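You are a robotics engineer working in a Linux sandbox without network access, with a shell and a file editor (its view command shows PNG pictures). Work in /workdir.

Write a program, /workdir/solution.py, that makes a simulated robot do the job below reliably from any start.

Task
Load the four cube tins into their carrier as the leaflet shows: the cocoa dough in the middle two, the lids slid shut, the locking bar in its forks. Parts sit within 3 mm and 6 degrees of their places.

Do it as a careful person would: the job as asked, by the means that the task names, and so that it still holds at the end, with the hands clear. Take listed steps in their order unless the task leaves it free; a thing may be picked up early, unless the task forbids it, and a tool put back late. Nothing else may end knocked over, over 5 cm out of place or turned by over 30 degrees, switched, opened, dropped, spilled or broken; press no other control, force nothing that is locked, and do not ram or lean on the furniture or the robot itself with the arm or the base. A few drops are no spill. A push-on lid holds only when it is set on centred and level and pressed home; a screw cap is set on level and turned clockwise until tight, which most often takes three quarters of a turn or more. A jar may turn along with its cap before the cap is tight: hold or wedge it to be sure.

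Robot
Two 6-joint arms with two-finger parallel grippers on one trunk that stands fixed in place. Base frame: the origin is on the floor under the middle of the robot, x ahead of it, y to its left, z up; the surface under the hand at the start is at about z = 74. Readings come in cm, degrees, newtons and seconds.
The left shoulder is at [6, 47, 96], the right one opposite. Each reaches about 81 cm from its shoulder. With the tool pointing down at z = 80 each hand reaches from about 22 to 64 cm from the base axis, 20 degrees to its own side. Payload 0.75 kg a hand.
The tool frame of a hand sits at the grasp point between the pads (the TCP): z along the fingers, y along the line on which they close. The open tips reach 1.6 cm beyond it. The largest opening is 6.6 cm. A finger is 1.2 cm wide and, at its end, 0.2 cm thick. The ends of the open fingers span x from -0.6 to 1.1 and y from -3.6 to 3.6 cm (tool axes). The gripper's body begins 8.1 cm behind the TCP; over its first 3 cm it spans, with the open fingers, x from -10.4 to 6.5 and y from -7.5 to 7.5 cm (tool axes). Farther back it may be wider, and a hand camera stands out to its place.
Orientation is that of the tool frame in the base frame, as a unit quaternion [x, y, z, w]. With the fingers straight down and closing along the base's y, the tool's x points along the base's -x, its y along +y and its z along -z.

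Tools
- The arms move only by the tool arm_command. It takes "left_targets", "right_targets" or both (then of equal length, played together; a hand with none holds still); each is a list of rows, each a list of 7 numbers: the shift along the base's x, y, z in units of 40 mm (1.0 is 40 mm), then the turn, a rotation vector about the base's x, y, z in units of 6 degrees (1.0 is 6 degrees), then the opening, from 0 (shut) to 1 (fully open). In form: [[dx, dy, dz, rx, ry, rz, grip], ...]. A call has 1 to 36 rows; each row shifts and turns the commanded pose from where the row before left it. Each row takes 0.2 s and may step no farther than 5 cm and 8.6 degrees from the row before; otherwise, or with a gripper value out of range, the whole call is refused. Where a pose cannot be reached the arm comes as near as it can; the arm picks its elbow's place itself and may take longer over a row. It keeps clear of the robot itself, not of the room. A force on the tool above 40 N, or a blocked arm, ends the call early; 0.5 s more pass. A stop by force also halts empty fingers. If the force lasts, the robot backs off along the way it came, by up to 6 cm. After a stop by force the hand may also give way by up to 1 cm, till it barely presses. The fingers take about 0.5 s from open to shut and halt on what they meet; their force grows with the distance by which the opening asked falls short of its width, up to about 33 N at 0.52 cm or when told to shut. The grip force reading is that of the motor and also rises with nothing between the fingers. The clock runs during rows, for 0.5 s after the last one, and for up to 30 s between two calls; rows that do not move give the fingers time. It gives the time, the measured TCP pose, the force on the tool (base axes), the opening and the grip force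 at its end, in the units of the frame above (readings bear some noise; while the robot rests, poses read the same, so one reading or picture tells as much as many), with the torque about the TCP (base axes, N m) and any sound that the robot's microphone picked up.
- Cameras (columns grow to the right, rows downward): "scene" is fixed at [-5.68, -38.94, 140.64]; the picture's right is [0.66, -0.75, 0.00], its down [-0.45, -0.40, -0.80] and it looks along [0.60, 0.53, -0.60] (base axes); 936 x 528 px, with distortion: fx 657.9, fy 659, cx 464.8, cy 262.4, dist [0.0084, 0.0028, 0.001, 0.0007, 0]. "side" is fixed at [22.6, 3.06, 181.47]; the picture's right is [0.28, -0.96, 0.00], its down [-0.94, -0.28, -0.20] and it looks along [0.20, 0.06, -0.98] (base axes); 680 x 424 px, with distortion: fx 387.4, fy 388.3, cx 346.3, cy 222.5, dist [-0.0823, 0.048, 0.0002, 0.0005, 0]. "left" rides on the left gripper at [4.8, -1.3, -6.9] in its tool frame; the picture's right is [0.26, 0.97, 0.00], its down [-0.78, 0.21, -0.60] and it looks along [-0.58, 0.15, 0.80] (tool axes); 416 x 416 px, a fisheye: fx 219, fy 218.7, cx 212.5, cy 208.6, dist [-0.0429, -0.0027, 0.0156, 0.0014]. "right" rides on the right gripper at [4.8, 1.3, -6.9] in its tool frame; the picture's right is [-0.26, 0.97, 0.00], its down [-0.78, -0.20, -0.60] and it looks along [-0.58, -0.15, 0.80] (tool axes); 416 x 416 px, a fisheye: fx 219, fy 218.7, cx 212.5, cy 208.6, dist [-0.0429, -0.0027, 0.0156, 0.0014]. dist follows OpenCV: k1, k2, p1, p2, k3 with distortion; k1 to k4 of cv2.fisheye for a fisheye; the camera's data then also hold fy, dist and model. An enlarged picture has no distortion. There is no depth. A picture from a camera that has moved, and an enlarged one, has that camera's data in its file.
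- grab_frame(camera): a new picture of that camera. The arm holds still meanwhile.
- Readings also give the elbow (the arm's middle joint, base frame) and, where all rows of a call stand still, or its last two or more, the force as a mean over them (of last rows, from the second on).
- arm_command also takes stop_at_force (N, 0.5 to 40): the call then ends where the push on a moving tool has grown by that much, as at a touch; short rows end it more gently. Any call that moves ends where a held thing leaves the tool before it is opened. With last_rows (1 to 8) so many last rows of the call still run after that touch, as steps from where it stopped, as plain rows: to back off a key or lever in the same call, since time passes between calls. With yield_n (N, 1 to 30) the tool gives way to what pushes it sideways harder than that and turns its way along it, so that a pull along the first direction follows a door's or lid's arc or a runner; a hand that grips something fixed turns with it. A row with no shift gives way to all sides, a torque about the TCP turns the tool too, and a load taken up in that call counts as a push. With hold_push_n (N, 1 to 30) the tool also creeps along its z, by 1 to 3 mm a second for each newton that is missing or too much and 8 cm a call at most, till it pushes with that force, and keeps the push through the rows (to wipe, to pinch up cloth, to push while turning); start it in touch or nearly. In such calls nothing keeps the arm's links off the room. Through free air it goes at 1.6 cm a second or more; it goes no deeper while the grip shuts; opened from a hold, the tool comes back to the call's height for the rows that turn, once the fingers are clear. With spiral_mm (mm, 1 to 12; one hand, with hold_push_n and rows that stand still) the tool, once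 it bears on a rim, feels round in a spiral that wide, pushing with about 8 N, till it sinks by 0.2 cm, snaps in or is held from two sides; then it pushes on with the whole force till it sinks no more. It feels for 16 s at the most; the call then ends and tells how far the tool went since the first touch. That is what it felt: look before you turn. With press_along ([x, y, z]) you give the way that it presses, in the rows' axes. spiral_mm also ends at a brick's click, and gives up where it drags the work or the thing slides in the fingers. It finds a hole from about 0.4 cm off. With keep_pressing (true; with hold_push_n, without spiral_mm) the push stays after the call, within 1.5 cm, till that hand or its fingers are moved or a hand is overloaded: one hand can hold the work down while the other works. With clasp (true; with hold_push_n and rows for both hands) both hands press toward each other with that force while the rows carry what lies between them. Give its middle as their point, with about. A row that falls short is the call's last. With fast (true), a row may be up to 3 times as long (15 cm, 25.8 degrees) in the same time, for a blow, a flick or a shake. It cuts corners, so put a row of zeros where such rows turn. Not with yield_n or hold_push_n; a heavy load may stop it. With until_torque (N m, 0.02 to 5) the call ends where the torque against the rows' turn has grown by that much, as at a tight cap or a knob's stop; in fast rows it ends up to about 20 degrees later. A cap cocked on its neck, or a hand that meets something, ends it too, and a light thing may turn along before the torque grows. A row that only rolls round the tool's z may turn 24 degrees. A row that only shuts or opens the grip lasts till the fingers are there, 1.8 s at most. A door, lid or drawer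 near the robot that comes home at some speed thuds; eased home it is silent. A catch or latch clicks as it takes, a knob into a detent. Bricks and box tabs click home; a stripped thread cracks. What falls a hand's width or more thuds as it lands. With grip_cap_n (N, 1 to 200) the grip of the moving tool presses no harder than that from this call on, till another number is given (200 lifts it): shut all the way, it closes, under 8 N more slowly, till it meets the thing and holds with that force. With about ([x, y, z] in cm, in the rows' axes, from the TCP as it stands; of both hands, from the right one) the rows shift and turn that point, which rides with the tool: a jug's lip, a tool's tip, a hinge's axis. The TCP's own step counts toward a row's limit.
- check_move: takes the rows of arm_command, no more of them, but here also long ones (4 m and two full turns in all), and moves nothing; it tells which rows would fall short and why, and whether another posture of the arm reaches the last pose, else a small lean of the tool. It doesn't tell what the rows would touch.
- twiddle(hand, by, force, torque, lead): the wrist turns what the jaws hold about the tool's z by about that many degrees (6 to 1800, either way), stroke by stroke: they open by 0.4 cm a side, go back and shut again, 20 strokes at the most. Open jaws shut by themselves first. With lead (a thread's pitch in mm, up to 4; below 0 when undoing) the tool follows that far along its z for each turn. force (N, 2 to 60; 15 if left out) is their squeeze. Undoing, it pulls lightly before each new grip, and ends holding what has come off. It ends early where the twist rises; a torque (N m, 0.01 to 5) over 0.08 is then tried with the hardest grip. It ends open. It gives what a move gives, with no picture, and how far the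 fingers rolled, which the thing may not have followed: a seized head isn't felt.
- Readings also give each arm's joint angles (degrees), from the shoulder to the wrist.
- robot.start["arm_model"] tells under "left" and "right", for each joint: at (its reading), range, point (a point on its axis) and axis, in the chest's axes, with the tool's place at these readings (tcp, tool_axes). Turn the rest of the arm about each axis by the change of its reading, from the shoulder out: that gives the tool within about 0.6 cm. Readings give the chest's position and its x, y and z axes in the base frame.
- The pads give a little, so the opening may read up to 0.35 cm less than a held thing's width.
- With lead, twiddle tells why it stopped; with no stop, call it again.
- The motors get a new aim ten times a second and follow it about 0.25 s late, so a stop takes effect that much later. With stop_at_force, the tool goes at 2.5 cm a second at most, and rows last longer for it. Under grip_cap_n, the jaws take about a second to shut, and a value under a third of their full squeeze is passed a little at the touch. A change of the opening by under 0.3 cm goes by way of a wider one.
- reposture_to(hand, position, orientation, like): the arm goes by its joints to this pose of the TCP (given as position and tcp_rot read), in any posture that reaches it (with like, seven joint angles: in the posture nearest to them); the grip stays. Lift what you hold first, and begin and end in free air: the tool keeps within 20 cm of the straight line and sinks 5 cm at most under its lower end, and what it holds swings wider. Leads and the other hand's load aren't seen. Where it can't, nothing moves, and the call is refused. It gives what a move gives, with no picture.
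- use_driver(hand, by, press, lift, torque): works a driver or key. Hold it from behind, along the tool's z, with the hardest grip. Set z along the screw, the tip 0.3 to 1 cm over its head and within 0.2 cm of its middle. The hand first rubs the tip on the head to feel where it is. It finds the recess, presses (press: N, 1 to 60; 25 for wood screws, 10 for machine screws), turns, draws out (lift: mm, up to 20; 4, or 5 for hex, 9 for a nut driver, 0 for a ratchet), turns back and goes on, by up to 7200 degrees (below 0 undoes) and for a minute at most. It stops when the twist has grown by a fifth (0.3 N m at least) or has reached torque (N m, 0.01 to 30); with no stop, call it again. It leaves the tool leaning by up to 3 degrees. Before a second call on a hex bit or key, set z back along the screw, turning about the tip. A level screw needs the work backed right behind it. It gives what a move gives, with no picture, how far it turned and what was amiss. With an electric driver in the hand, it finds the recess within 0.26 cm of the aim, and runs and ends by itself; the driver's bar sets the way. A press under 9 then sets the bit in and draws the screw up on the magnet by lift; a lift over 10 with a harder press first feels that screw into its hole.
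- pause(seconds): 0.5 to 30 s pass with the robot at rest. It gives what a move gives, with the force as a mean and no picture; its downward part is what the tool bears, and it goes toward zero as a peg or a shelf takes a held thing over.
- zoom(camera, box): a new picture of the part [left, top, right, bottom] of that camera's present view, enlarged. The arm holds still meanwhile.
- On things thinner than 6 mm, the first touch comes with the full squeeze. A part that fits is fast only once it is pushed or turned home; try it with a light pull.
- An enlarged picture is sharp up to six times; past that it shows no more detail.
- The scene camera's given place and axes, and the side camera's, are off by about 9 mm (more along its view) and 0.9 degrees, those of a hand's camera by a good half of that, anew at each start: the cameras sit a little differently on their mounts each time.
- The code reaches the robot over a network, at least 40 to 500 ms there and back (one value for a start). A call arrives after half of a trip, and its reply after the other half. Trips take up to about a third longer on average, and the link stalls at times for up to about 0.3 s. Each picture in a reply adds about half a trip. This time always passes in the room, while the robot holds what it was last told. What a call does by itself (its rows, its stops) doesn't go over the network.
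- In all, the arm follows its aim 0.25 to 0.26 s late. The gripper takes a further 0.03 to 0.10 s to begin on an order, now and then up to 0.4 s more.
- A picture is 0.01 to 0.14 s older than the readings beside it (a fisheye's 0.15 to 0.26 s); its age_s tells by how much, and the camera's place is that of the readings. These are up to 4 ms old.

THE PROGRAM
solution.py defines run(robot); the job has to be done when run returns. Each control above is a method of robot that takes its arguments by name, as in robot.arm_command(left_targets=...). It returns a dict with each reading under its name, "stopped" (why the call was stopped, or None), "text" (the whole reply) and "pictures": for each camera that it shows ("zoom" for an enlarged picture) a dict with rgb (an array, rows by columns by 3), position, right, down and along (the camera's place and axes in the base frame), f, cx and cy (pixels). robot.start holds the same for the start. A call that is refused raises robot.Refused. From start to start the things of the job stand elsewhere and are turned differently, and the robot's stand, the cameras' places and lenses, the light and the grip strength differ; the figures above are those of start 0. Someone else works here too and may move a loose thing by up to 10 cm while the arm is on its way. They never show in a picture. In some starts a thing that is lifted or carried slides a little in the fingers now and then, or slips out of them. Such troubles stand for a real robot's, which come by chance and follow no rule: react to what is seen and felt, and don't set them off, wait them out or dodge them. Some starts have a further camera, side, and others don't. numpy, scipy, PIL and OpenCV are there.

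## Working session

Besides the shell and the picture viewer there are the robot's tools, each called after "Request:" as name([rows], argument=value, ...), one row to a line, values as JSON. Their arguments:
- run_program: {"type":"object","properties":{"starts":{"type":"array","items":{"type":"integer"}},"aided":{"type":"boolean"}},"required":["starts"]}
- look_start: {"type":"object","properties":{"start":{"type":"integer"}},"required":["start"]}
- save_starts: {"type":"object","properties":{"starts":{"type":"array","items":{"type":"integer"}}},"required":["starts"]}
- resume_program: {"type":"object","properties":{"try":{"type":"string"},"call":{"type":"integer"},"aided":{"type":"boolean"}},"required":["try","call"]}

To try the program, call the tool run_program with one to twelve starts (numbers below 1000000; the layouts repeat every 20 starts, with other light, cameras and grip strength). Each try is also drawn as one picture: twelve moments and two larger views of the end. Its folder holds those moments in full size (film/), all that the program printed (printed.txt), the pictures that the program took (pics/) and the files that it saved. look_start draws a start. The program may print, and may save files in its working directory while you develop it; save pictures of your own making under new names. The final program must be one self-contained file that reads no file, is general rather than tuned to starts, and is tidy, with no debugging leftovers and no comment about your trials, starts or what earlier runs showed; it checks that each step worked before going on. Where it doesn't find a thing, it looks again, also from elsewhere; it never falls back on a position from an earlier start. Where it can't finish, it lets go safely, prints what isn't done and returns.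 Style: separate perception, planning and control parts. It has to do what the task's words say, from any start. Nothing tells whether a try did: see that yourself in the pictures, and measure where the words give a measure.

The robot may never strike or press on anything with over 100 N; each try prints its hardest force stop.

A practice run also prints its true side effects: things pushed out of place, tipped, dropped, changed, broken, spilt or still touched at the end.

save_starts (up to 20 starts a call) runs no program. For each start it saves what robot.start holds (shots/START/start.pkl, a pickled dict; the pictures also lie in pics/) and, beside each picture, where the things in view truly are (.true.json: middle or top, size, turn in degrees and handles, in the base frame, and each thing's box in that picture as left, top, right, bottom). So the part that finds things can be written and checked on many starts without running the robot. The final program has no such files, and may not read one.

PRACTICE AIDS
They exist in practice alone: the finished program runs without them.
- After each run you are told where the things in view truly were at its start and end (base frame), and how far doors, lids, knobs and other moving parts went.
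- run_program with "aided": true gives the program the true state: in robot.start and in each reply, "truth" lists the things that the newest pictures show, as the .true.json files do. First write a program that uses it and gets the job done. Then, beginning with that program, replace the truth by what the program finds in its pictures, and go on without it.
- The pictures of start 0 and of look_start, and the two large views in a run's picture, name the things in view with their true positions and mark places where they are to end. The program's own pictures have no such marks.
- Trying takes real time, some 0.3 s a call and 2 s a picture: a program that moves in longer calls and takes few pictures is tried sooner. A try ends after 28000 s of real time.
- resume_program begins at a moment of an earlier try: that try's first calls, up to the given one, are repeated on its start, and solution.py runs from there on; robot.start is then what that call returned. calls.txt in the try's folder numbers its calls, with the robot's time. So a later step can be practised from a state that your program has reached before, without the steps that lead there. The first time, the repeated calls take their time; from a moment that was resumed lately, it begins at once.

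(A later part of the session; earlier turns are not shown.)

```bash
cd /workdir && cat src/b4_survey.py && cat hook.py && cat dr fin sb
```

```text
# ----------------------------------------------------------------------------
# The whole table, from several pictures
# ----------------------------------------------------------------------------

STOCK = {TIN: 4, PLAIN: 2, COCOA: 2, LID: 4, BAR: 1}
TABLE_CELL = 0.5
TABLE_GRID = np.stack(np.meshgrid(np.arange(24, 80, TABLE_CELL), np.arange(-32, 76, TABLE_CELL), [TABLE_Z],
                                  indexing="ij"), -1)[:, :, 0]


class World:
    """What is known of the table: the carrier, the parts in it, the loose parts, and where the wood is bare.

    gone holds the last known poses of parts that are no longer seen there.
    """

    def __init__(self):
        self.carrier = None
        self.loaded, self.loose, self.gone = [], [], []
        self.room = None

    def parts(self, *but):
        return [part for part in [self.carrier, *self.loaded, *self.loose] if part not in but]

    def assembly(self):
        """The carrier with the tins and lids in it, as one thing to look for."""
        shape = CARRIER.shape
        for part in self.loaded:
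            if part.kind in (TIN, LID) and part.sound:
                shape = shape.joined(part.kind.shape, inverse(self.carrier.frame) @ part.frame)
        level = POCKET_TOP if len(self.loaded) < 3 else POCKETS[0][2, 3] + TIN_HEIGHT
        return Kind(CARRIER.name, shape, level, 0, 180, (0, 180))

    def lookalikes(self):
        """The carrier's pose shifted by one pocket either way, where it would look much the same."""
        return [self.carrier.frame @ pose([0, side * POCKET_PITCH, 0]) for side in (1, -1)]

    def has_shifted(self, sight, fix):
        return any(sight.locate(fix.kind, guess, Spread(1.0, 1.0)).support > fix.support + 0.06 for guess in self.lookalikes())

    def around(self, part, *but):
        """The parts that may hide some of this one, save those that count as one with it."""
        return [other for other in self.parts(part, *but) if not (other.root is part and other.sound)
                and abreast(other.middle, part.middle) < other.kind.radius + part.kind.radius + 5]

    def spare(self, kind):
        """The loose parts of a kind that may be taken next: one that has fallen comes first, as it may be in the way."""
        parts = [part for part in self.loose if part.kind is kind]
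        return [part for part in parts if not part.sound] or parts

    def upright(self, kind):
        return [part for part in self.spare(kind) if kind.pitch_of(part.frame) == 0]

    def locate(self, sight, part, spread, *but):
        return sight.locate(self.assembly() if part is self.carrier else part.kind, part.frame, spread, self.around(part, *but))

    def fit_in(self, part, base, seat):
        along = apply(inverse(base.frame @ seat), part.middle)[0] * (part.kind is LID)
        part.base, part.local, part.seat, part.sound = base, shifted(seat, [along, 0, 0]), seat, False
        self.loose.remove(part)
        self.loaded.append(part)

    def take_out(self, part):
        part.put(part.frame)
        self.loaded.remove(part)
        self.loose.append(part)

    def measure(self, part, spread, sights):
        """How far a part that has been put in lies from its seat, in the seat's axes; None if it is not seen."""
        frame, support = gauge(part, spread, sights, self.around(part))
        if support < 0.5:
            return None
        part.put(frame, part.base)
        return difference(part.local, part.seat)

    def jolted_lids(self, sights):
        """The lids that were shut, but that the pictures show slid back or tipped with their tins."""
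        def shift(lid):
            rivals = [lid.frame @ pose([-back, 0, 0]) for back in range(4)]
            rivals += [nudged(lid.frame, [2, 0, -4], [0, 0, 0, 0, tip, 0]) for tip in range(8, 57, 8)]
            frame, _ = surest(gauge(Part(LID, rival), [0.6, 0.2, 0.5, 2, 4, 2], sights, self.around(lid)) for rival in rivals)
            return apart(frame, lid.frame)[0]

        return [part for part in self.loaded if part.kind is LID and shift(part) > 0.5]

    def missing(self):
        known = [part.kind for part in self.loaded + self.loose]
        return [kind for kind, count in STOCK.items() if known.count(kind) < count]

    def spot_carrier(self, sights):
        """The pictures of one hand that show the carrier, each with its fix. The hand's lean need not be known."""
        assembly = self.assembly()
        guesses = [self.carrier.frame, *self.lookalikes()] if self.carrier else []
        fixes = [sight.locate(assembly, guess, Spread(1.5, 1.5, 3.0, 1.5)) for sight in sights for guess in guesses]
        if not any(fix.support > 1.15 * SURE and fix.shown > 0.7 for fix in fixes):
            for sight in sights:
                fixes += sight.find(assembly, self.carrier.frame[:3, 3] if self.carrier else below(sight), 22, 0, 30, 3, 3.0)
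        best = max(fixes, key=lambda fix: fix.support * (3 + fix.shown), default=None)
        if best is None or best.support < SURE:
            return []
        seen = []
        for sight in sights:
            sight.error = best.error
            fix = max([sight.locate(assembly, best.frame, Spread(1.5, 1.5, 2.0, 1.1)),
                       *sight.find(assembly, best.frame[:3, 3], 3.5, yaw_of(best.frame), 3, 1, 1.1)], key=lambda fix: fix.support)
            if fix.support > 0.88 * best.support and fix.shown > 0.3:
                seen.append((sight, fix))
        return seen

    def anchor(self, sights):
        """Place the carrier so that the hand's path as seen from it matches the path as read, and tie the pictures to it."""
        seen = self.spot_carrier(sights)
        while len(seen) > 1:
            read = np.array([sight.tool[:2, 3] for sight, _ in seen]) @ [1, 1j]
            local = np.array([(inverse(fix.frame) @ sight.tool)[:2, 3] for sight, fix in seen]) @ [1, 1j]
            turn = np.angle(np.vdot(local - local.mean(), read - read.mean()))
            origins = read - local * np.exp(1j * turn)
            misses = np.abs(origins - origins.mean())
            if misses.max() < 0.9:
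                self.carrier = self.carrier or Part(CARRIER, None)
                self.carrier.put(pose([origins.mean().real, origins.mean().imag, TABLE_Z], rot_z(np.degrees(turn))))
                return self.align(seen)
            del seen[misses.argmax()]
        return False

    def align(self, seen):
        for sight, fix in seen:
            sight.tie(fix, self.carrier.frame)
        return bool(seen)

    def find_upright(self, sights):
        """Find the loose parts that stand upright. Tall ones come first, since what they cover cannot be another part."""
        self.loose = [part for part in self.loose if part.trusted]
        for kind in self.missing():
            rivals = []
            for sight in sights:
                rivals += sight.find(kind, below(sight) + [0, 0, TRAY_FLOOR * (kind in ROLLS)], 20, 0, 180,
                                     STOCK[kind] + 1, 0.3, self.parts())
            if kind is BAR:
                self.map_room(sights)
                rivals = [self.cross_check(fix, sights) for fix in rivals if fix.support > 0.8 * SURE and self.stands_free(fix)]
            for fix in sorted(rivals, key=lambda fix: -fix.support * (0.5 + fix.shown)):
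                alone = all(apart(fix.frame, part.frame)[0] > 3 for part in self.loose + self.loaded)
                if fix.support > SURE and fix.shown > 0.6 and alone and kind in self.missing():
                    self.loose.append(Part(kind, fix.frame))

    def take_stock(self, sights):
        """Keep the loose parts that still stand where they stood. For the others, give guesses worth a closer look."""
        def among(part, parts):
            twins = [other for other in parts if part.sound and other.sound and other.kind is part.kind]
            return part.trusted or any(abreast(part.middle, twin.middle) < 2.5 for twin in twins)

        former = self.loose + self.gone
        self.find_upright(sights)
        new = [part for part in self.loose if former and not among(part, former)]
        self.loose = [part for part in self.loose if part not in new]
        self.gone = [part for part in former if part.kind in self.missing() and not among(part, self.loose)]
        blots = [Part(kind, pose(blot)) for kind in self.missing() if kind.tint for blot in self.blots(kind, sights)[:2]]
        return sorted(new + blots[:1] + self.gone + blots[1:], key=lambda part: part.sound or part.kind is not BAR)

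    def blots(self, kind, sights):
        """Points at which the pictures have the kind's tint though no known part is there, the clearest first."""
        grid = TABLE_GRID + [0, 0, 2.0]
        votes = np.array([sight.stain(kind, grid, self.parts()) for sight in sights])
        score = ndimage.gaussian_filter((votes.sum(0) / (np.abs(votes).sum(0) + 0.5)).clip(0), 0.7 * kind.radius / TABLE_CELL)
        peaks = (score == ndimage.maximum_filter(score, 9)) & (score > 0.15)
        return grid[peaks][np.argsort(-score[peaks])]

    def add_stray(self, guess, sights):
        """Make out a part near the guess in close pictures, and take it into the stock."""
        kind = guess.kind
        if kind is BAR:
            points = guess.middle + box([-5, -3.3, -1.6, 0, 1.6, 3.3], [0], [0]) @ rot_z(yaw_of(guess.frame)).T
        else:
            points = [guess.middle] + [blot for blot in self.blots(kind, sights) if abreast(blot, guess.middle) < 5][:2]
        frame, support = make_out(guess, points, sights, self.around(guess))
        part, pitch = Part(kind, frame, False), kind.pitch_of(frame)
        level = kind.resting(part.middle, TABLE_Z + TRAY_FLOOR / 2 * (kind in ROLLS), rot_z(yaw_of(frame)) @ rot_y(pitch))
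        if frame[2, 3] < level[2, 3] + 0.7 and apart(level, frame)[1] < (1.8 if kind is BAR else 5):
            part = Part(kind, level, pitch == 0)
        alone = all(abreast(part.middle, other.middle) > 2.5 for other in self.parts() if other.kind is kind)
        if alone and support > (0.58 if kind is BAR else 0.5):
            part.trusted = kind is BAR and part.middle[2] < TABLE_Z + 1
            self.loose.append(part)
            self.gone = [other for other in self.gone if other.kind in self.missing()]

    def map_room(self, sights):
        votes = np.array([sight.bareness(TABLE_GRID, self.parts()) for sight in sights])
        covered = ground(TABLE_GRID.reshape(-1, 3), [self.carrier], 0.8).reshape(votes.shape[1:]) > TABLE_Z
        bare = covered | (votes.any(0) & (2 * (votes == 3).sum(0) >= (votes == 2).sum(0)))
        self.room = TABLE_CELL * ndimage.distance_transform_edt(np.pad(ndimage.median_filter(bare, 5)[1:-1, 1:-1], 1))

    def room_at(self, points):
        """How far the points are from anything on the table that is not a part of the job."""
        return ndimage.map_coordinates(self.room, ((points - TABLE_GRID[0, 0])[:, :2] / TABLE_CELL).T, order=1)

    def stands_free(self, fix):
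        points = apply(fix.frame, fix.kind.shape.middles)
        return np.median(self.room_at(points)) > 0.9 and np.median(ground(points, self.parts(), 0.4)) <= TABLE_Z

    def cross_check(self, fix, sights):
        """Fit a part anew to all the pictures that show most of it."""
        def frame_of(values):
            return fix.frame @ pose([values[0], values[1], 0], rot_z(values[2]))

        looks = [(sight.view, lambda values, sight=sight: inverse(sight.camera()) @ frame_of(values),
                  sight.screens + sight.nearby(self.parts())) for sight in sights]
        shares = [sight.share_shown(fix.kind, look[1](np.zeros(3)), look[2]) for sight, look in zip(sights, looks)]
        looks = [look for look, share in zip(looks, shares) if share >= 0.7 * max(shares)]
        values, support = search(fix.kind.shape, looks, [0.3, 1.5, 1.0], rivals=2)
        return fix._replace(frame=frame_of(values), support=support, shown=max(shares))


def below(sight):
    """The middle of the stretch of table that a survey picture shows."""
    return np.r_[sight.reading[:2, 3] + [3, 0], TABLE_Z]


# ---- development harness ----
import pickle, time, traceback, json, os, sys
sys.path.insert(0,'/workdir')
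import dev as _dev
from PIL import Image as _Image
np.set_printoptions(precision=2,suppress=True,linewidth=220,floatmode='fixed')
_K={k.name:k for k in (CARRIER,TIN,LID,PLAIN,COCOA,BAR)}
_OBJ={**{n:k for n,k in _K.items()},**{n+'.shape':k.shape for n,k in _K.items()},'F1':FINGERS[1],'F-1':FINGERS[-1]}
class _P(pickle.Pickler):
    def persistent_id(s,o):
        if isinstance(o,_Robot): return 'robot'
        if isinstance(o,type) and globals().get(o.__name__) is o and o is not Rotation: return 'class:'+o.__name__
        if isinstance(o,(Kind,Shape)): return next((n for n,k in _OBJ.items() if k is o),None)
def _load(f,robot=None):
    class U(pickle.Unpickler):
        def persistent_load(s,i): return robot if i=='robot' else globals()[i[6:]] if i.startswith('class:') else _OBJ[i]
    return U(open(f,'rb')).load()
_S=dict(n=0,t=0,truth=None,t0=time.time())
def log(*a):
    a=tuple(str(x)[:70] if isinstance(x,Exception) else x for x in a)
    a+=_S.pop('extra',())
    with open('log.txt','a') as f: print(f"[{_S['n']:3d}]",*[round(x,2) if isinstance(x,float) else x for x in a],file=f)
def _true(part,frame=None):
    frame=part.frame if frame is None else frame; key={'plain roll':'plain','cocoa roll':'cocoa','tin':'cube tin'}.get(part.kind.name,part.kind.name)
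    c=[t for t in _S['truth'] or [] if key in t['name']]
    return min(c,key=lambda t:np.hypot(*(t['centre'][:2]-frame[:2,3]))) if c else None
def _rel(h,part):
    a,b=_true(part),_true(h.load,h.tool@h.hold)
    if not(a and b): return ()
    return 'true',apply(inverse(pose([*a['centre'][:2],a['foot_top_z'][0]],rot_z(yaw_of(part.frame)))),np.array(b['centre'])-[0,0,b['size'][2]/2]),b['tilt']
class _Robot:
    def __init__(s,r): s.r=r; s.start=r.start
    def __getattr__(s,name):
        def call(**k):
            r=getattr(s.r,name)(**k); _S['n']+=1; _S['t']=r.get('time_s',_S['t']); _S['last']=r
            if r.get('pictures'):
                _S['pic']=list(r['pictures'].values())[0]
                if r.get('truth'):
                    _S['truth']=r['truth']; open('truth.jsonl','a').write(json.dumps([_S['n'],r['truth']])+'\n')
            if r.get('stopped'): log('STOPPED',r['stopped'][:90],r['left_force'])
            for key in r:
                if 'sound' in key or 'heard' in key: log('SOUND',r[key])
            return r
        return call
def _wrap(cls,name,after):
    f=getattr(cls,name)
    def g(self,*a,**k):
        r=f(self,*a,**k); after(self,r,*a,**k); return r
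    setattr(cls,name,g)
def _looked(h,s,*a,**k):
    s.n=_S['n']; s.fixes=[]
    os.makedirs('s',exist_ok=True)
    _P(open(f's/{s.n:03d}.pkl','wb')).dump(dict(pic={k:v for k,v in _S['pic'].items() if k!='rgb'},hand={k:v for k,v in h.__dict__.items() if k not in('kinematics','world')},kin=h.kinematics,parts=(h.world.carrier,h.world.loaded,h.world.loose),truth=_S['truth']))
    _Image.fromarray(s.view.rgb).save(f's/{s.n:03d}.png')
def _tracked(h,s,part,*a,**k):
    f=next(f for f in s.fixes if f.error is h.error)
    if h.load and h.load.kind is LID and part.kind is CARRIER: part=min((p for p in h.world.loaded if p.kind is TIN),key=lambda p:apart(p.frame,h.tool)[0])
    _P(open(f's/{s.n:03d}.fit','wb')).dump(([(h.load.kind,inverse(h.mount)@h.hold)] if h.load else [])+[(p.kind,inverse(h.tool@h.mount)@p.frame) for p in h.world.parts() if p.root is part.root and p is not h.load])
    log(h.side[0],'track',part.kind.name,'{%.1f %.1f %.1f'%(*part.frame[:2,3],yaw_of(part.frame)),'sh %.2f de'%f.shown,(h.error-h.usual_error)[2:5],'} %.2f'%f.support,
        *(('load',difference(inverse(part.frame)@h.tool@h.hold,np.eye(4)),'%.2f'%getattr(s,'gs',0),*_rel(h,part)) if h.load else ('tip',apply(inverse(part.frame)@h.tool,TIP))))
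_wrap(Hand,'look',_looked); _wrap(Hand,'track',_tracked)
_wrap(Sight,'locate',lambda s,r,*a,**k: s.fixes.append(r) if hasattr(s,'fixes') else None)
_gauge=gauge
def gauge(part,spread,sights,others,quick=False):
    r=_gauge(part,spread,sights,others,quick); _S['gs']=r[1]
    if _S.get('making'): return r
    for s in sights: _P(open(f's/{s.n:03d}.fit','wb')).dump([(part.kind,inverse(s.camera())@r[0])]); s.gs=r[1]
    a=_true(part); b=min((t for t in _S['truth'] or [] if t['name']=='cube tin'),key=lambda t:np.hypot(*(t['centre'][:2]-part.frame[:2,3])),default=None)
    if a and part.kind is BAR and len(sights)==1: log('  offered',difference(r[0],part.frame),'%.2f'%r[1],apply(r[0],BAR.middle)-a['centre'])
    if a and b and part.kind in (LID,PLAIN,COCOA): _S['extra']=('true',rot_z(-yaw_of(part.frame))@(np.array(a['centre'])-b['centre']),a['tilt'])
    return r
def _gr(s,r,kind,hold,*a,**k):
    s.gs=r[1]; d=apply(inverse(r[0]),TIP)-apply(inverse(hold),TIP); t=difference(r[0],hold)[3:]
    if r[2] or r[1]<.45: log('  HOLD',kind.name,'dtip',d,'turn',t,'%.2f'%r[1])
_wrap(Sight,'grasped',_gr)
_wrap(Arm,'grip',lambda h,r,*a,**k: log(h.side[0],'grip',float(a[0]),'->',h.width))
def _wb(job,r):
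    h=job.left; log('  bar',r[0],r[1],'%.2f'%_S['gs'],*_rel(h,job.world.carrier))
_wrap(Job,'watch_bar',_wb)
_sb=Job.steer_bar
def _steer(job,ends,*a,**k): log('steer',ends[0],ends[1]); return _sb(job,ends,*a,**k)
Job.steer_bar=_steer
class _Done(Exception): pass
def _next(job,r):
    if r[0].__name__!='prove': _P(open(f'state{_S["n"]}.pkl','wb')).dump((0,job)); log('==',r[0].__name__,len(job.world.loaded),'t',_S['t'],'real',round(time.time()-_S['t0']))
    if (len(job.world.loaded)>=LAST and r[0].__name__!='prove') or _S['n']>_S.get('n0',0)+MORE: raise _Done
    if r[0].__name__=='turn_over': log('TURN',r[2].side,'lean %.0f -> %.0f tilt %.0f -> %.0f'%(lean_of(r[1].frame),lean_of(r[4]),180-lean_of(r[1].frame@r[3].tool),180-lean_of(r[4]@r[3].tool)),r[4][:2,3])
_wrap(Job,'next_step',_next)
_wrap(Job,'survey',lambda job,r: log('survey missing',[k.name for k in job.world.missing()]))
_make_out=make_out
def make_out(guess,*a):
    _S['making']=1; r=_make_out(guess,*a); _S['making']=0; kind=guess.kind
    for s in a[1]: _P(open(f's/{s.n:03d}.fit','wb')).dump([(kind,inverse(s.camera())@r[0])])
    p=Part(kind,r[0]); t=_true(p)
    log('STRAY',kind.name,p.middle,'lean %.0f sup %.2f'%(lean_of(r[0]),r[1]),*(('true',t['centre'],t['tilt']) if t else ())); return r
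import random
def _inject(h,row):
    def cut(rows):
        del h._send; rows=[r/h.ROW_UNITS for r in rows]
        k=min(row,len(rows)-1); R=[[*map(float,r),0.0] for r in rows[:k]]+[[*map(float,r),min(1,(h.width+1.2)/6.6)] for r in (list(rows[k:k+1])+[np.zeros(6)]*3)[:3]]
        h._read(h.robot.arm_command(**{h.side+'_targets':R})); raise Setback('injected drop')
    h._send=cut
def _picked(h,r,part,grasp):
    rng=_S.setdefault('rng',random.Random(str(h.robot.start['left_position'])))
    if rng.random()<INJECT.get('lock' if len(h.world.loaded)==12 else part.kind.name.split()[-1],0) and _S.get('drops',0)<INJECT['most'] and _S.get('lastdrop')!=len(h.world.loaded):
        _S['drops']=_S.get('drops',0)+1; _S['lastdrop']=len(h.world.loaded); _inject(h,rng.randint(*INJECT['rows']))
_wrap(Hand,'pick',_picked)
_wrap(Hand,'take_from',lambda h,r,*a: log('TAKEN',h.width))
def _dragged(h,r,shift): log('  asked',shift[:2],'went',(apply(h.tool,TIP)-_S['tip0']))
_drag=Hand.drag
def _d(h,shift): _S['tip0']=apply(h.tool,TIP); _drag(h,shift); _dragged(h,0,shift)
Hand.drag=_d
_wrap(Hand,'touch_down',lambda h,r,part,aim: log('  touched',h.tool[:3,3]-aim()[:3,3]))
if INJECT.get('off'):
    _placing=Hand.placing
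    def _p2(h,frame):
        rng=random.Random(str(h.robot.start['left_position'])+str(len(h.world.loaded)))
        return _placing(h,shifted(frame,rot_z(rng.uniform(0,360))@[INJECT['off'],0,0]) if h.load.kind in ROLLS else frame)
    Hand.placing=_p2
if INJECT.get('early'):
    Job.next_seat=lambda job:(BAR,job.world.carrier,BAR_SEAT)
    Job.preparation=lambda job,f=Job.preparation: None if _S.get('stood') else f(job)
    _wrap(Hand,'take_from',lambda *a:_S.update(stood=1))
    def lock(*a): raise _Done
    Job.lock=lock
def _resume_file(robot):
    def miss(f):
        n=int(f.split('state')[-1][:-4]); l=next(l for l in open(os.path.dirname(f)+'/calls.txt') if l.split()[0]==str(n))
        return abs(float(l.split()[1])-robot.start['time_s'])
    return min(('/workdir/runs/'+f.replace('/workdir/runs/','') for f in RESUME.split(',')),key=miss)
def run(robot):
    robot=_Robot(robot)
    if robot.start['time_s']>0: job=_load(_resume_file(robot),robot)[1]; job.__dict__.setdefault('drawn_from',[]); job.surveyed&=not FIRST; _S['n']=int(_resume_file(robot).split('state')[-1][:-4])
    else: job=Job(robot)
    _S['n0']=_S['n']; Part.trusted=False
    try:
        done=job.work(); job.stand_down(); log('== end',done,len(job.jolted),_S['t'],round(time.time()-_S['t0']))
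    except _Done: pass
    except Exception:
        log('EXC',[(f.name,f.lineno) for f in traceback.extract_tb(sys.exc_info()[2])][2:],repr(sys.exc_info()[1])); print(sys.exc_info()[1])
print=lambda *a,_p=print,**k: _p(*a,**k) if k else None
#!/usr/bin/env python3
import sys,glob,re
f=lambda s,k=2:','.join('%d'%round(100*float(x)) for x in s.split()[:k])
for d in sorted(glob.glob('/workdir/runs/'+sys.argv[1]+'*')):
    out=''
    for l in open(d+'/log.txt'):
        v=re.findall(r'\[([-.0-9 ]+)\]',l)[1:]
        if m:=re.search(r'== load_roll (\d)',l): out+=f'\n{d.split("start")[-1]}/{int(m[1])%4}:'
        elif 'CONFIRM' in l and 'roll' in l and len(v)>1: out+=f' C {f(v[0])} ({f(v[1])})'
        elif 'touched' in l and len(sys.argv)>2: out+=f' T {f(v[0],3)}'
        elif 'asked' in l and len(sys.argv)>2: out+=f' | {f(v[0])}>{f(v[1],3)}'
        elif ' drag' in l and len(sys.argv)>2: out+=f' m {f(v[0]) if len(v)>1 else None} ({f(v[-1])})'
    print(out.strip())
#!/usr/bin/env python3
"""fin prefix: true final offsets of lids and rolls from their tins (last picture showing both)"""
import sys,glob,json,numpy as np,re
for d in sorted(glob.glob('/workdir/runs/'+sys.argv[1]+'*')):
    if '== end 13' not in open(d+'/log.txt').read(): continue
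    last={}
    for l in open(d+'/truth.jsonl'):
        n,T=json.loads(l); C=[t for t in T if t['name']=='tin carrier']
        if not C: continue
        a=np.radians(C[0]['yaw']+90); R=np.array([[np.cos(a),np.sin(a)],[-np.sin(a),np.cos(a)]])
        for t in T:
            p=R@(np.array(t['centre'][:2])-C[0]['centre'][:2]); k=int(round(p[1]/7.6+1.5)); key=t['name'].split()[-1]
            if key=='bar': last['bar',0]=p-[-3.13,0]
            elif key in('tin','lid','roll') and abs(p[0]-.5)<1.5 and 0<=k<4: last.setdefault((key,k),[]).append(p-[.5,7.6*(k-1.5)])
    m=lambda key,k: np.mean(last[key,k][-6:],0)
    conf=[re.sub(' +',' ',l.split('[')[2]).split()[0] for l in open(d+'/log.txt') if 'CONFIRM lid' in l]
    print(d[14:],'lid dx',*['%.2f'%(m('lid',k)-m('tin',k))[0] for k in range(4)],'| seen',*conf,'| roll',*['%.2f'%np.linalg.norm(m('roll',k)-m('tin',k)) for k in range(4)],'| tin %.2f'%max(np.linalg.norm(m('tin',k)) for k in range(4)),'bar %.2f'%np.linalg.norm(last['bar',0]))
#!/usr/bin/env python3
"""sb runprefix: setbacks per start"""
import sys,glob,re
for d in sorted(glob.glob('/workdir/runs/'+sys.argv[1]+'*'),key=lambda d:int(d.split('start')[-1])):
    out=[]; step=''
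    for l in open(d+'/log.txt'):
        m=re.match(r'\[ *(\d+)\] (.*)',l)
        if not m: continue
        n,t=m[1],m[2]
        if t.startswith('== ') and 'end' not in t: step=t[3:].split(' t ')[0].replace('load_','').replace(' ','')
        if re.search(r'SETBACK|EXC|SOUND|missing \[\x27|== end|NOT DONE|LOST',t): out.append(f"{n} {step}: "+re.sub(r' +',' ',t.replace('SETBACK ','').replace('the ','').replace('survey ',''))[:200])
    print(d.split('_')[-1],' | '.join(out))
```

```bash
cd /workdir && cat src/c_plan.py
```

```text
# ============================================================================
# Planning: clearances, grasps and free places. A choice is None where nothing will do.
# ============================================================================

Grasp = namedtuple("Grasp", "tool opening width depth tipping", defaults=[np.eye(4)])
ROLL_RELEASE = 2 * ROLL_RADIUS + 0.5
ROLL_LANDING = (0, 0, -2.9)  # a roll that lands leaning comes to rest over this point of its axis
OVER_ROLL = (0.7, -0.7, 6.0)  # from a roll's top to where the camera sees into the tin
TIN_RELEASE = 2 * RIM_HALF + 0.5
BAR_TRAIL = 21.0  # a bar that is drawn by its end pivots about the point this far behind


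def headroom(points, parts, margin):
    return (points[:, 2] - ground(points, parts, margin)).min()


def lattice(xs, ys, zs, step=1.5):
    return box(*(np.linspace(low, high, int(abs(high - low) / step) + 2) for low, high in (xs, ys, zs)))


def finger_points(width):
    rings = [finger_solid(1, depth)[4:] for depth in (-1.6, -1.3, -1.0, -0.7, -0.4, 0, 0.5, 1, 2, 3, 4, 5.5)]
    return np.vstack(mirrored(np.vstack(rings) + [0, width / 2, 0]))


def hand_points(width):
    """Points on the hand in the tool frame: fingers, their slides, the rail, the camera and the block opposite."""
    slides = mirrored(lattice([-1.8, 1.8], [width / 2 + 1, width / 2 + 4.2], [-8, -6.5]))
    return np.vstack([finger_points(width), *slides, lattice([-2.4, 2.4], [-7.5, 7.5], [-11.5, -8.8]),
                      lattice([3.6, 6.5], [-2.6, 2.6], [-9, -6.6]), lattice([-12, -5], [-3, 3], [-15, -9.5], 3)])


def tool_at(tip, rotation):
    return pose(tip - rotation @ TIP, rotation)


def slope(angle):
    return np.tan(np.radians(angle))


def tin_grasp(side, tilt):
    """Across the rim, from outside; slanting fingers take it higher up, so as to pass over the forks."""
    depth = np.interp(tilt, [25, 45], [1.5, 0.95])
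    tool = tool_at([-0.3, 0, TIN_HEIGHT - depth], tool_rotation(0, tilt))
    return Grasp(pose(rotation=rot_z(side)) @ tool, FULL_WIDTH, 2 * RIM_HALF, depth + 0.5)


def roll_grasp(heading, tilt):
    """By the top only, since the fingers have little room in a tin."""
    tool = tool_at([0.2 * slope(tilt), 0, ROLL_HEIGHT - 0.95], tool_rotation(0, tilt))
    return Grasp(pose(rotation=rot_z(heading)) @ tool, 5.2, 2 * ROLL_RADIUS, 1.4)


def fingertips_on(point, rotation):
    """The tool pose in which the shut fingers bear on the point with their lowest edge."""
    return pose(point - rotation @ finger_solid(1, 0)[1], rotation)


def lid_grasp(side, tilt):
    """By the tab: by its two edges from behind (side 0), or by its faces, which turns the lid square to the fingers."""
    height = LID_TOP + 0.3 + 0.48 * np.sin(np.radians(abs(tilt)))
    tool = tool_at([0.1 + 0.6 * slope(tilt), 0, height], tool_rotation(0, tilt))
    frame = pose([TAB_X, 0, 0], rot_z(side)) @ tool
    if side == 0:
        return Grasp(frame, 5.0, 2 * TAB_HALF, 1.7)
    return Grasp(frame, 3.2, 0.26, 1.7, pose([TAB_X, 0, 0], rot_z(wrap(side, 90))) @ pose([-TAB_X, 0, 0]))


def bar_grasp(tilt, lean=0.0, along=0.0, pitch=0, play=2.0):
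    """Across the bar as it lies, on edge or flat. Leaning fingers reach farther; the bar then tips to lie square in them."""
    width, leans, levels = (BAR_HEIGHT, [8, 42], [0.12, -1.4]) if pitch else (BAR_WIDTH, [0, 10], [0.65, 0.12])
    opening, rotation = width + play, rot_y(-lean) @ tool_rotation(-90, tilt)
    lowest = apply(tool_at(np.zeros(3), rotation), finger_points(opening))[:, 2].min()
    tip = inverse(BAR.resting(np.zeros(3), 0, rot_y(pitch))) @ pose([0, along, np.interp(lean, leans, levels) - lowest])
    return Grasp(tip @ tool_at(np.zeros(3), rotation), opening, width, 1.6, tip @ pose(rotation=rot_y(-lean)) @ inverse(tip))


def round_grasps(kind):
    """Grasps from all round, for a part that lies any way up."""
    for side, tilt in itertools.product((0, 180), range(-180, 180, 8)):
        rotation = tool_rotation(side, tilt)
        along = rotation[:, 2]
        if kind in ROLLS:
            for turn in range(0, 180, 45):
                yield Grasp(pose(rotation=rot_z(turn)) @ tool_at(kind.middle + 0.3 * along, rotation), 5.2, 2 * ROLL_RADIUS, 2.6)
        elif kind is TIN:
            tool = tool_at(kind.middle + along * (2.0 - 2.7 / np.abs(along).max()), rotation)
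            for turn in (0, 90):
                yield Grasp(pose(rotation=rot_z(turn)) @ tool, FULL_WIDTH, 5.7, 2.4)
        else:
            deepest = apply(tool_at(np.zeros(3), rotation), finger_points(0))[:, 2].max()
            for skirt in (-3.05, 3.05) if along[2] > 0.45 else ():
                yield Grasp(tool_at([-0.5, skirt, LID_SKIRT - deepest], rotation), 2.8, 0.5, 1.4)
            rotation = rot_x(90) @ rotation
            if along[0] < -0.7:
                yield Grasp(tool_at([LID_HALF - 1.7, 0, LID_TOP - 0.1], rotation), 3.2, 0.24, 2.2)


def can_grasp(arm, frame, grasp, others, margin=0.0):
    tool = frame @ grasp.tool
    return arm.reaches(tool, 1.8 + margin) and headroom(apply(tool, hand_points(grasp.opening)), others, 0.15 + margin) > 0.1


def carrier_grasp(along, tilt):
    """By the walls between two pockets."""
    return Grasp(tool_at([0.2, along, CARRIER_FLOOR + 0.65], tool_rotation(0, tilt)), 4.0, 2.05, 1.6)


def choose_carrier_place(arm, world, origin):
    """The grasp, and a free place near the carrier's origin from which its far pocket is easier to reach.

    Drawn by its middle, the carrier keeps its heading; drawn by its far part, it pivots about its near end.
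    """
    def stretch(frame):
        return max(0.0, 3.0 - arm.kinematics.spare_reach(frame @ POCKETS[0] @ tin_grasp(0, 30).tool))

    carrier, pivot, leash = world.carrier, pose([0, 14, 0]), max(4.2, apart(world.carrier.frame, origin)[0])
    draws = [(0, carrier.frame @ pose([x, y, 0])) for x in range(-4, 1) for y in range(5)]
    draws += [(-POCKET_PITCH, carrier.frame @ pivot @ pose([0, y, 0], rot_z(turn)) @ inverse(pivot))
              for turn in range(-15, 0, 3) for y in range(5) if yaw_of(carrier.frame) + turn > -9]
    draws.sort(key=lambda draw: stretch(draw[1]) + np.dot(apart(draw[1], carrier.frame), [0.2, 0.04]))
    for along, place in draws:
        if apart(place, origin)[0] < leash and stretch(place) < stretch(carrier.frame) - 1.3 and is_free(world, carrier, place, 1.0):
            for grasp in (carrier_grasp(along, tilt) for tilt in range(21, 58, 3)):
                if can_grasp(arm, carrier.frame, grasp, world.parts(carrier)):
                    return grasp, place
    return None


def choose_tin(arm, world, pocket):
    """The tin and the grasp with the least tilt that also reaches the pocket; near tins first."""
    tins = sorted(world.upright(TIN), key=lambda tin: tin.frame[0, 3])
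    for turned, tilt, tin, side in itertools.product((45, 100), range(15, 61, 3), tins, (0, 90, -90, 180)):
        if (abs(wrap(yaw_of(tin.frame) + side)) <= turned and arm.reaches(pocket @ tin_grasp(0, tilt).tool)
                and can_grasp(arm, tin.frame, tin_grasp(side, tilt), world.parts(tin))):
            tin.put(tin.frame @ pose(rotation=rot_z(side)))
            return tin, tin_grasp(0, tilt)
    return None


def clear_of(tool, width, *parts):
    """The tool pose, raised as far as fingers of that width need to stay off the parts."""
    return raised(tool, max(0.0, 0.15 - headroom(apply(tool, finger_points(width)), parts, 0.1)))


def choose_roll(arm, world, kind, tin):
    """The roll and grasp, and the heading at the tin that lets it be lowered farthest."""
    seat = tin.frame @ ROLL_SEAT
    options = [(clear_of(tool, ROLL_RELEASE, tin)[2, 3] - tool[2, 3] + 0.004 * tilt + 0.002 * abs(heading), heading, tilt)
               for heading in range(-60, 1, 15) for tilt in range(6, 55, 3)
               for tool in [seat @ roll_grasp(heading, tilt).tool] if arm.reaches(tool, 2.5)]
    rolls = sorted(world.upright(kind), key=lambda roll: -roll.frame[1, 3])
    for (_, heading, tilt), roll, turn in itertools.product(sorted(options), rolls, (-20, -45, 0, -70, 20, -95)):
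        frame = roll.frame @ pose(rotation=rot_z(turn - heading - yaw_of(roll.frame)))
        if can_grasp(arm, frame, roll_grasp(heading, tilt), world.parts(roll)):
            roll.put(frame)
            return roll, roll_grasp(heading, tilt)
    return None


def sliding_grasps(arm, tin):
    """The grasps with which a lid can be slid home on the tin, the least tilted first."""
    grasps = [lid_grasp(0, tilt) for tilt in range(15, 49, 3)]
    return [grasp for grasp in grasps if arm.reaches(tin.frame @ pose([0.4, 0, 0]) @ LID_SHUT @ grasp.tool)]


def choose_lid(arm, world, tin):
    """A lid that the arm can slide onto the tin as it lies, and the grasp."""
    for grasp, lid in itertools.product(sliding_grasps(arm, tin), world.upright(LID)):
        if can_grasp(arm, lid.frame, grasp, world.parts(lid)):
            return lid, grasp
    return None


def is_free(world, part, frame, gap):
    points = apply(frame, part.kind.shape.middles[::3])
    return world.room_at(points).min() > gap and ground(points, world.parts(part), gap).max() <= TABLE_Z


def turning_ways(arm, kind, frame, pitch, others):
    """The grasps that bring a part from the frame to the pitch, each with the pitch at which to let go; the easiest first."""
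    ways = []
    for grasp in round_grasps(kind):
        tilt = 180 - lean_of(frame @ grasp.tool)
        if tilt < 56 and abs((frame @ grasp.tool)[2, 1]) < 0.35 and can_grasp(arm, frame, grasp, others):
            for lean in range(-72, 73, 12) if kind is LID and pitch == 0 else range(-24, 25, 8):
                tool = kind.resting(np.zeros(3), TABLE_Z, rot_y(pitch + lean)) @ grasp.tool
                if lean_of(tool) > 126 and headroom(apply(tool, hand_points(grasp.opening)), [], 0) > 0.25:
                    ways.append((np.linalg.norm([tilt, 180 - lean_of(tool), 1.3 * lean, 60 * tool[2, 1]]), grasp, pitch + lean))
    return [way[1:] for way in sorted(ways, key=lambda way: way[0])]


def free_spots(arm, world, part):
    """Points of the table within the arm's easy reach that have room round them, the roomiest and nearest first."""
    spots = TABLE_GRID[::5, ::5].reshape(-1, 3)
    spots = spots[np.abs(np.linalg.norm((spots - arm.kinematics.shoulder)[:, :2], axis=1) - 43) < 13]
    spots = spots[np.argsort(np.linalg.norm(spots - part.middle, axis=1))]
    return np.vstack([spots[(world.room_at(spots) > gap - 1) & (ground(spots, world.parts(part), gap) <= TABLE_Z)][:40:4]
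                      for gap in (8, 6.5, 5)])


def choose_turn(hands, world, part):
    """The hand, the grasp and the pose to let go in, for a part that cannot be used as it lies.

    It is turned as near to upright as will go in one step; failing that, it is moved to where it can be turned.
    """
    def moves(arm, start, goal):
        ways = turning_ways(arm, kind, start, goal, others)[:12]
        for (way, release), spot, yaw in itertools.product(ways, spots, range(0, 360, 30)):
            end = kind.resting(spot, TABLE_Z, rot_z(yaw) @ rot_y(release))
            if arm.faces(end @ way.tool) and can_grasp(arm, end, way, others):
                yield way, end

    kind, others, spots = part.kind, world.parts(part), free_spots(hands[0], world, part)
    pitches = list(kind.lies)
    *better, present = pitches[:pitches.index(kind.pitch_of(part.frame)) + 1]
    spins = range(0, 360, max(kind.period, 45)) if present == 180 else [0]
    for pitch, hand, spin in itertools.product([*better, present], hands, spins):
        frame = part.frame @ pose(rotation=rot_z(spin))
        for grasp, place in moves(hand, frame, pitch):
            if pitch == 0 or pitch in better or any(moves(hands[0], place, better[-1])):
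                part.put(frame)
                return hand, grasp, place
    return None


def choose_parking(hand, world):
    """Where the load can be put back: where it came from, else in a free place."""
    part, grasp = hand.load, Grasp(inverse(hand.hold), hand.width + 1, hand.width, 0)
    places = (part.kind.resting(spot, TABLE_Z, rot_z(turn) @ hand.picked_at[:3, :3])
              for spot in free_spots(hand, world, part) for turn in (0, 20, -20, 40, 60))
    for place in itertools.chain([hand.picked_at], (place for place in places if is_free(world, part, place, 1.0))):
        if can_grasp(hand, raised(place, 0.4), grasp, world.parts(part)):
            return place
    return hand.picked_at


def choose_relay(giver, taker, world, tin):
    """A lid, the giver's grasp, and a free place to which it can bring the lid for the taker."""
    lids = sorted(world.upright(LID), key=lambda lid: np.linalg.norm(lid.frame[:3, 3] - taker.kinematics.shoulder))
    places = [pose([x, y, TABLE_Z], rot_z(yaw)) for x in range(30, 56, 2) for y in range(-14, 14, 2)
              for yaw in (-15, -30, -45)]
    grasps = [lid_grasp(side, tilt) for sides in ((90, 0, -90), (65, -65, 115, -115)) for tilt in range(10, 46, 5) for side in sides]
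    for taking, lid in itertools.product(sliding_grasps(taker, tin), lids):
        others = world.parts(lid)
        free = [place for place in places if taker.reaches(place @ taking.tool, 3.0) and is_free(world, lid, place, 1.5)]
        free.sort(key=lambda place: np.dot(apart(place, lid.frame), [1, 0.05]))
        for grasp in grasps:
            if can_grasp(giver, lid.frame, grasp, others):
                for place in free:
                    if can_grasp(giver, place @ inverse(grasp.tipping), grasp, others) and can_grasp(taker, place, taking, others):
                        return lid, grasp, place
    return None


def choose_bar_grasp(arm, world, bar):
    """The most upright grasp of the bar. A flat one is taken beside its middle, to leave room for the other hand."""
    pitch = BAR.pitch_of(bar.frame)
    grasps = (bar_grasp(tilt, lean, along, pitch, play) for play in (2.0, 1.2) for lean in range(0, 43, 2)
              for tilt in range(15, 46, 5) for along in ((3, 2, 4, 1, 5) if pitch else (0,)))
    return next((grasp for grasp in grasps if can_grasp(arm, bar.frame, grasp, world.parts(bar))), None)


def bar_waits_well(arm, world, bar, place, margin=0.0):
    """Whether upright fingers can take the bar from the place once the carrier is full."""
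    grasp = bar_grasp(15, pitch=BAR.pitch_of(place))
    lids = [Part(LID, world.carrier.frame @ pocket @ LID_SHUT) for pocket in POCKETS]
    points = apply(place @ grasp.tool, hand_points(grasp.opening))
    return (apply(place, BAR.middle)[2] < TABLE_Z + 1 and arm.reaches(place @ grasp.tool, 2.0 + margin)
            and headroom(points, world.parts(bar) + lids, 0.2 + margin) > 0.1)


def choose_bar_place(giver, taker, world, bar, grasp):
    """A free place to which the giver can bring the bar with that grasp, and where it can wait for the taker."""
    middle, lie = bar.middle, BAR.resting(np.zeros(3), 0, rot_y(0 if grasp.width == BAR_WIDTH else 90))
    spots = [spot for spot in TABLE_GRID[::2, ::2].reshape(-1, 3)
             if all(26 < abreast(spot, arm.kinematics.shoulder) < 62 for arm in (giver, taker))]
    stands = sorted(itertools.product(spots, range(-20, 91, 5)), key=lambda stand: abreast(stand[0], middle) + 0.2 * abs(stand[1]))
    for gap, (spot, yaw) in itertools.product((1.8, 1.2), stands):
        place = pose(spot, rot_z(yaw)) @ lie
        if (is_free(world, bar, place, gap) and bar_waits_well(taker, world, bar, place, 0.8)
                and can_grasp(giver, place @ inverse(grasp.tipping), grasp, world.parts(bar), 0.8)):
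            return place
    raise Setback("there is no room to set the bar down")


def towed(bar, spot, bend):
    """The bar's poses as the spot on its left end is drawn out along it, and then round toward the arm by the bend."""
    start = point = apply(bar.frame, spot)
    tail = start - BAR_TRAIL * bar.frame[:3, 1]
    for turn in np.interp(range(20), [3, 10], [0, bend]):
        yield pose(point, rot_z(angle_about(np.eye(3)[2], bar.frame[:3, 1], point - tail))) @ pose(-start) @ bar.frame
        point = point + rot_z(yaw_of(bar.frame) + turn) @ [0, 2, 0]
        tail = point + BAR_TRAIL * unit(tail - point)


def choose_tow(arm, world, bar):
    """The spot on the bar to press on, the tool's rotation, and the bar's poses on its way to where it can be taken."""
    def is_open(place):
        tool = fingertips_on(apply(place, spot), rotation)
        return (arm.reaches(tool, 2.5) and headroom(apply(tool, body), world.parts(bar), margin) > 0.1
                and world.room_at(apply(place, [spot]))[0] > 1 and not runs_through(place, world.loose))

    body, margin = hand_points(0), 0.7 if len(world.loaded) < 4 else 0.3
    for inset, lean, tilt, bend in itertools.product((3.5, 1.5), range(0, 36, 5), (10, 25, 40), (45, 25, 5)):
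        spot = BAR.middle + [0, BAR_HALF - inset, 0] + bar.frame[2, :3] * [BAR_WIDTH / 2, 0, BAR_HEIGHT / 2]
        rotation = rot_y(-lean) @ tool_rotation(-90, tilt)
        places = list(itertools.takewhile(is_open, towed(bar, spot, bend)))
        for count, place in enumerate(places[:-1]):
            if bar_waits_well(arm, world, bar, place, 0.5):
                return spot, rotation, places[:count + 2]
    return None


def lies_in(part, seat):
    """Whether a part is so far into its seat that it need not be lifted again."""
    bounds = {TIN: [0.5, 0.5, 0.4], LID: [4.5, 0.6, 0.4], BAR: [0.6, 1.0, 0.6]}.get(part.kind, [1.5, 1.5, 1.5])
    return (np.abs(apply(inverse(seat), part.middle) - part.kind.middle) < bounds).all()


def sits_right(kind, miss):
    """Whether a measured miss is within the job's bounds, with room for the measuring's error."""
    across, up, turn = {TIN: (0.3, 0.25, 4), LID: (0.2, 0.25, 4), BAR: (0.45, 0.45, 4)}.get(kind, (0.19, 0.3, 4))
    return np.linalg.norm(miss[:2]) < across and miss[2] < up and np.linalg.norm(miss[3:]) < turn


def bar_between(ends):
    """The bar's pose relative to its seat, from how far its right and left end lie from their places."""
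    across, _, up = np.degrees((ends[1] - ends[0]) / (2 * BAR_HALF))
    return pose(ends.mean(0), rot_z(-across) @ rot_x(up))
```

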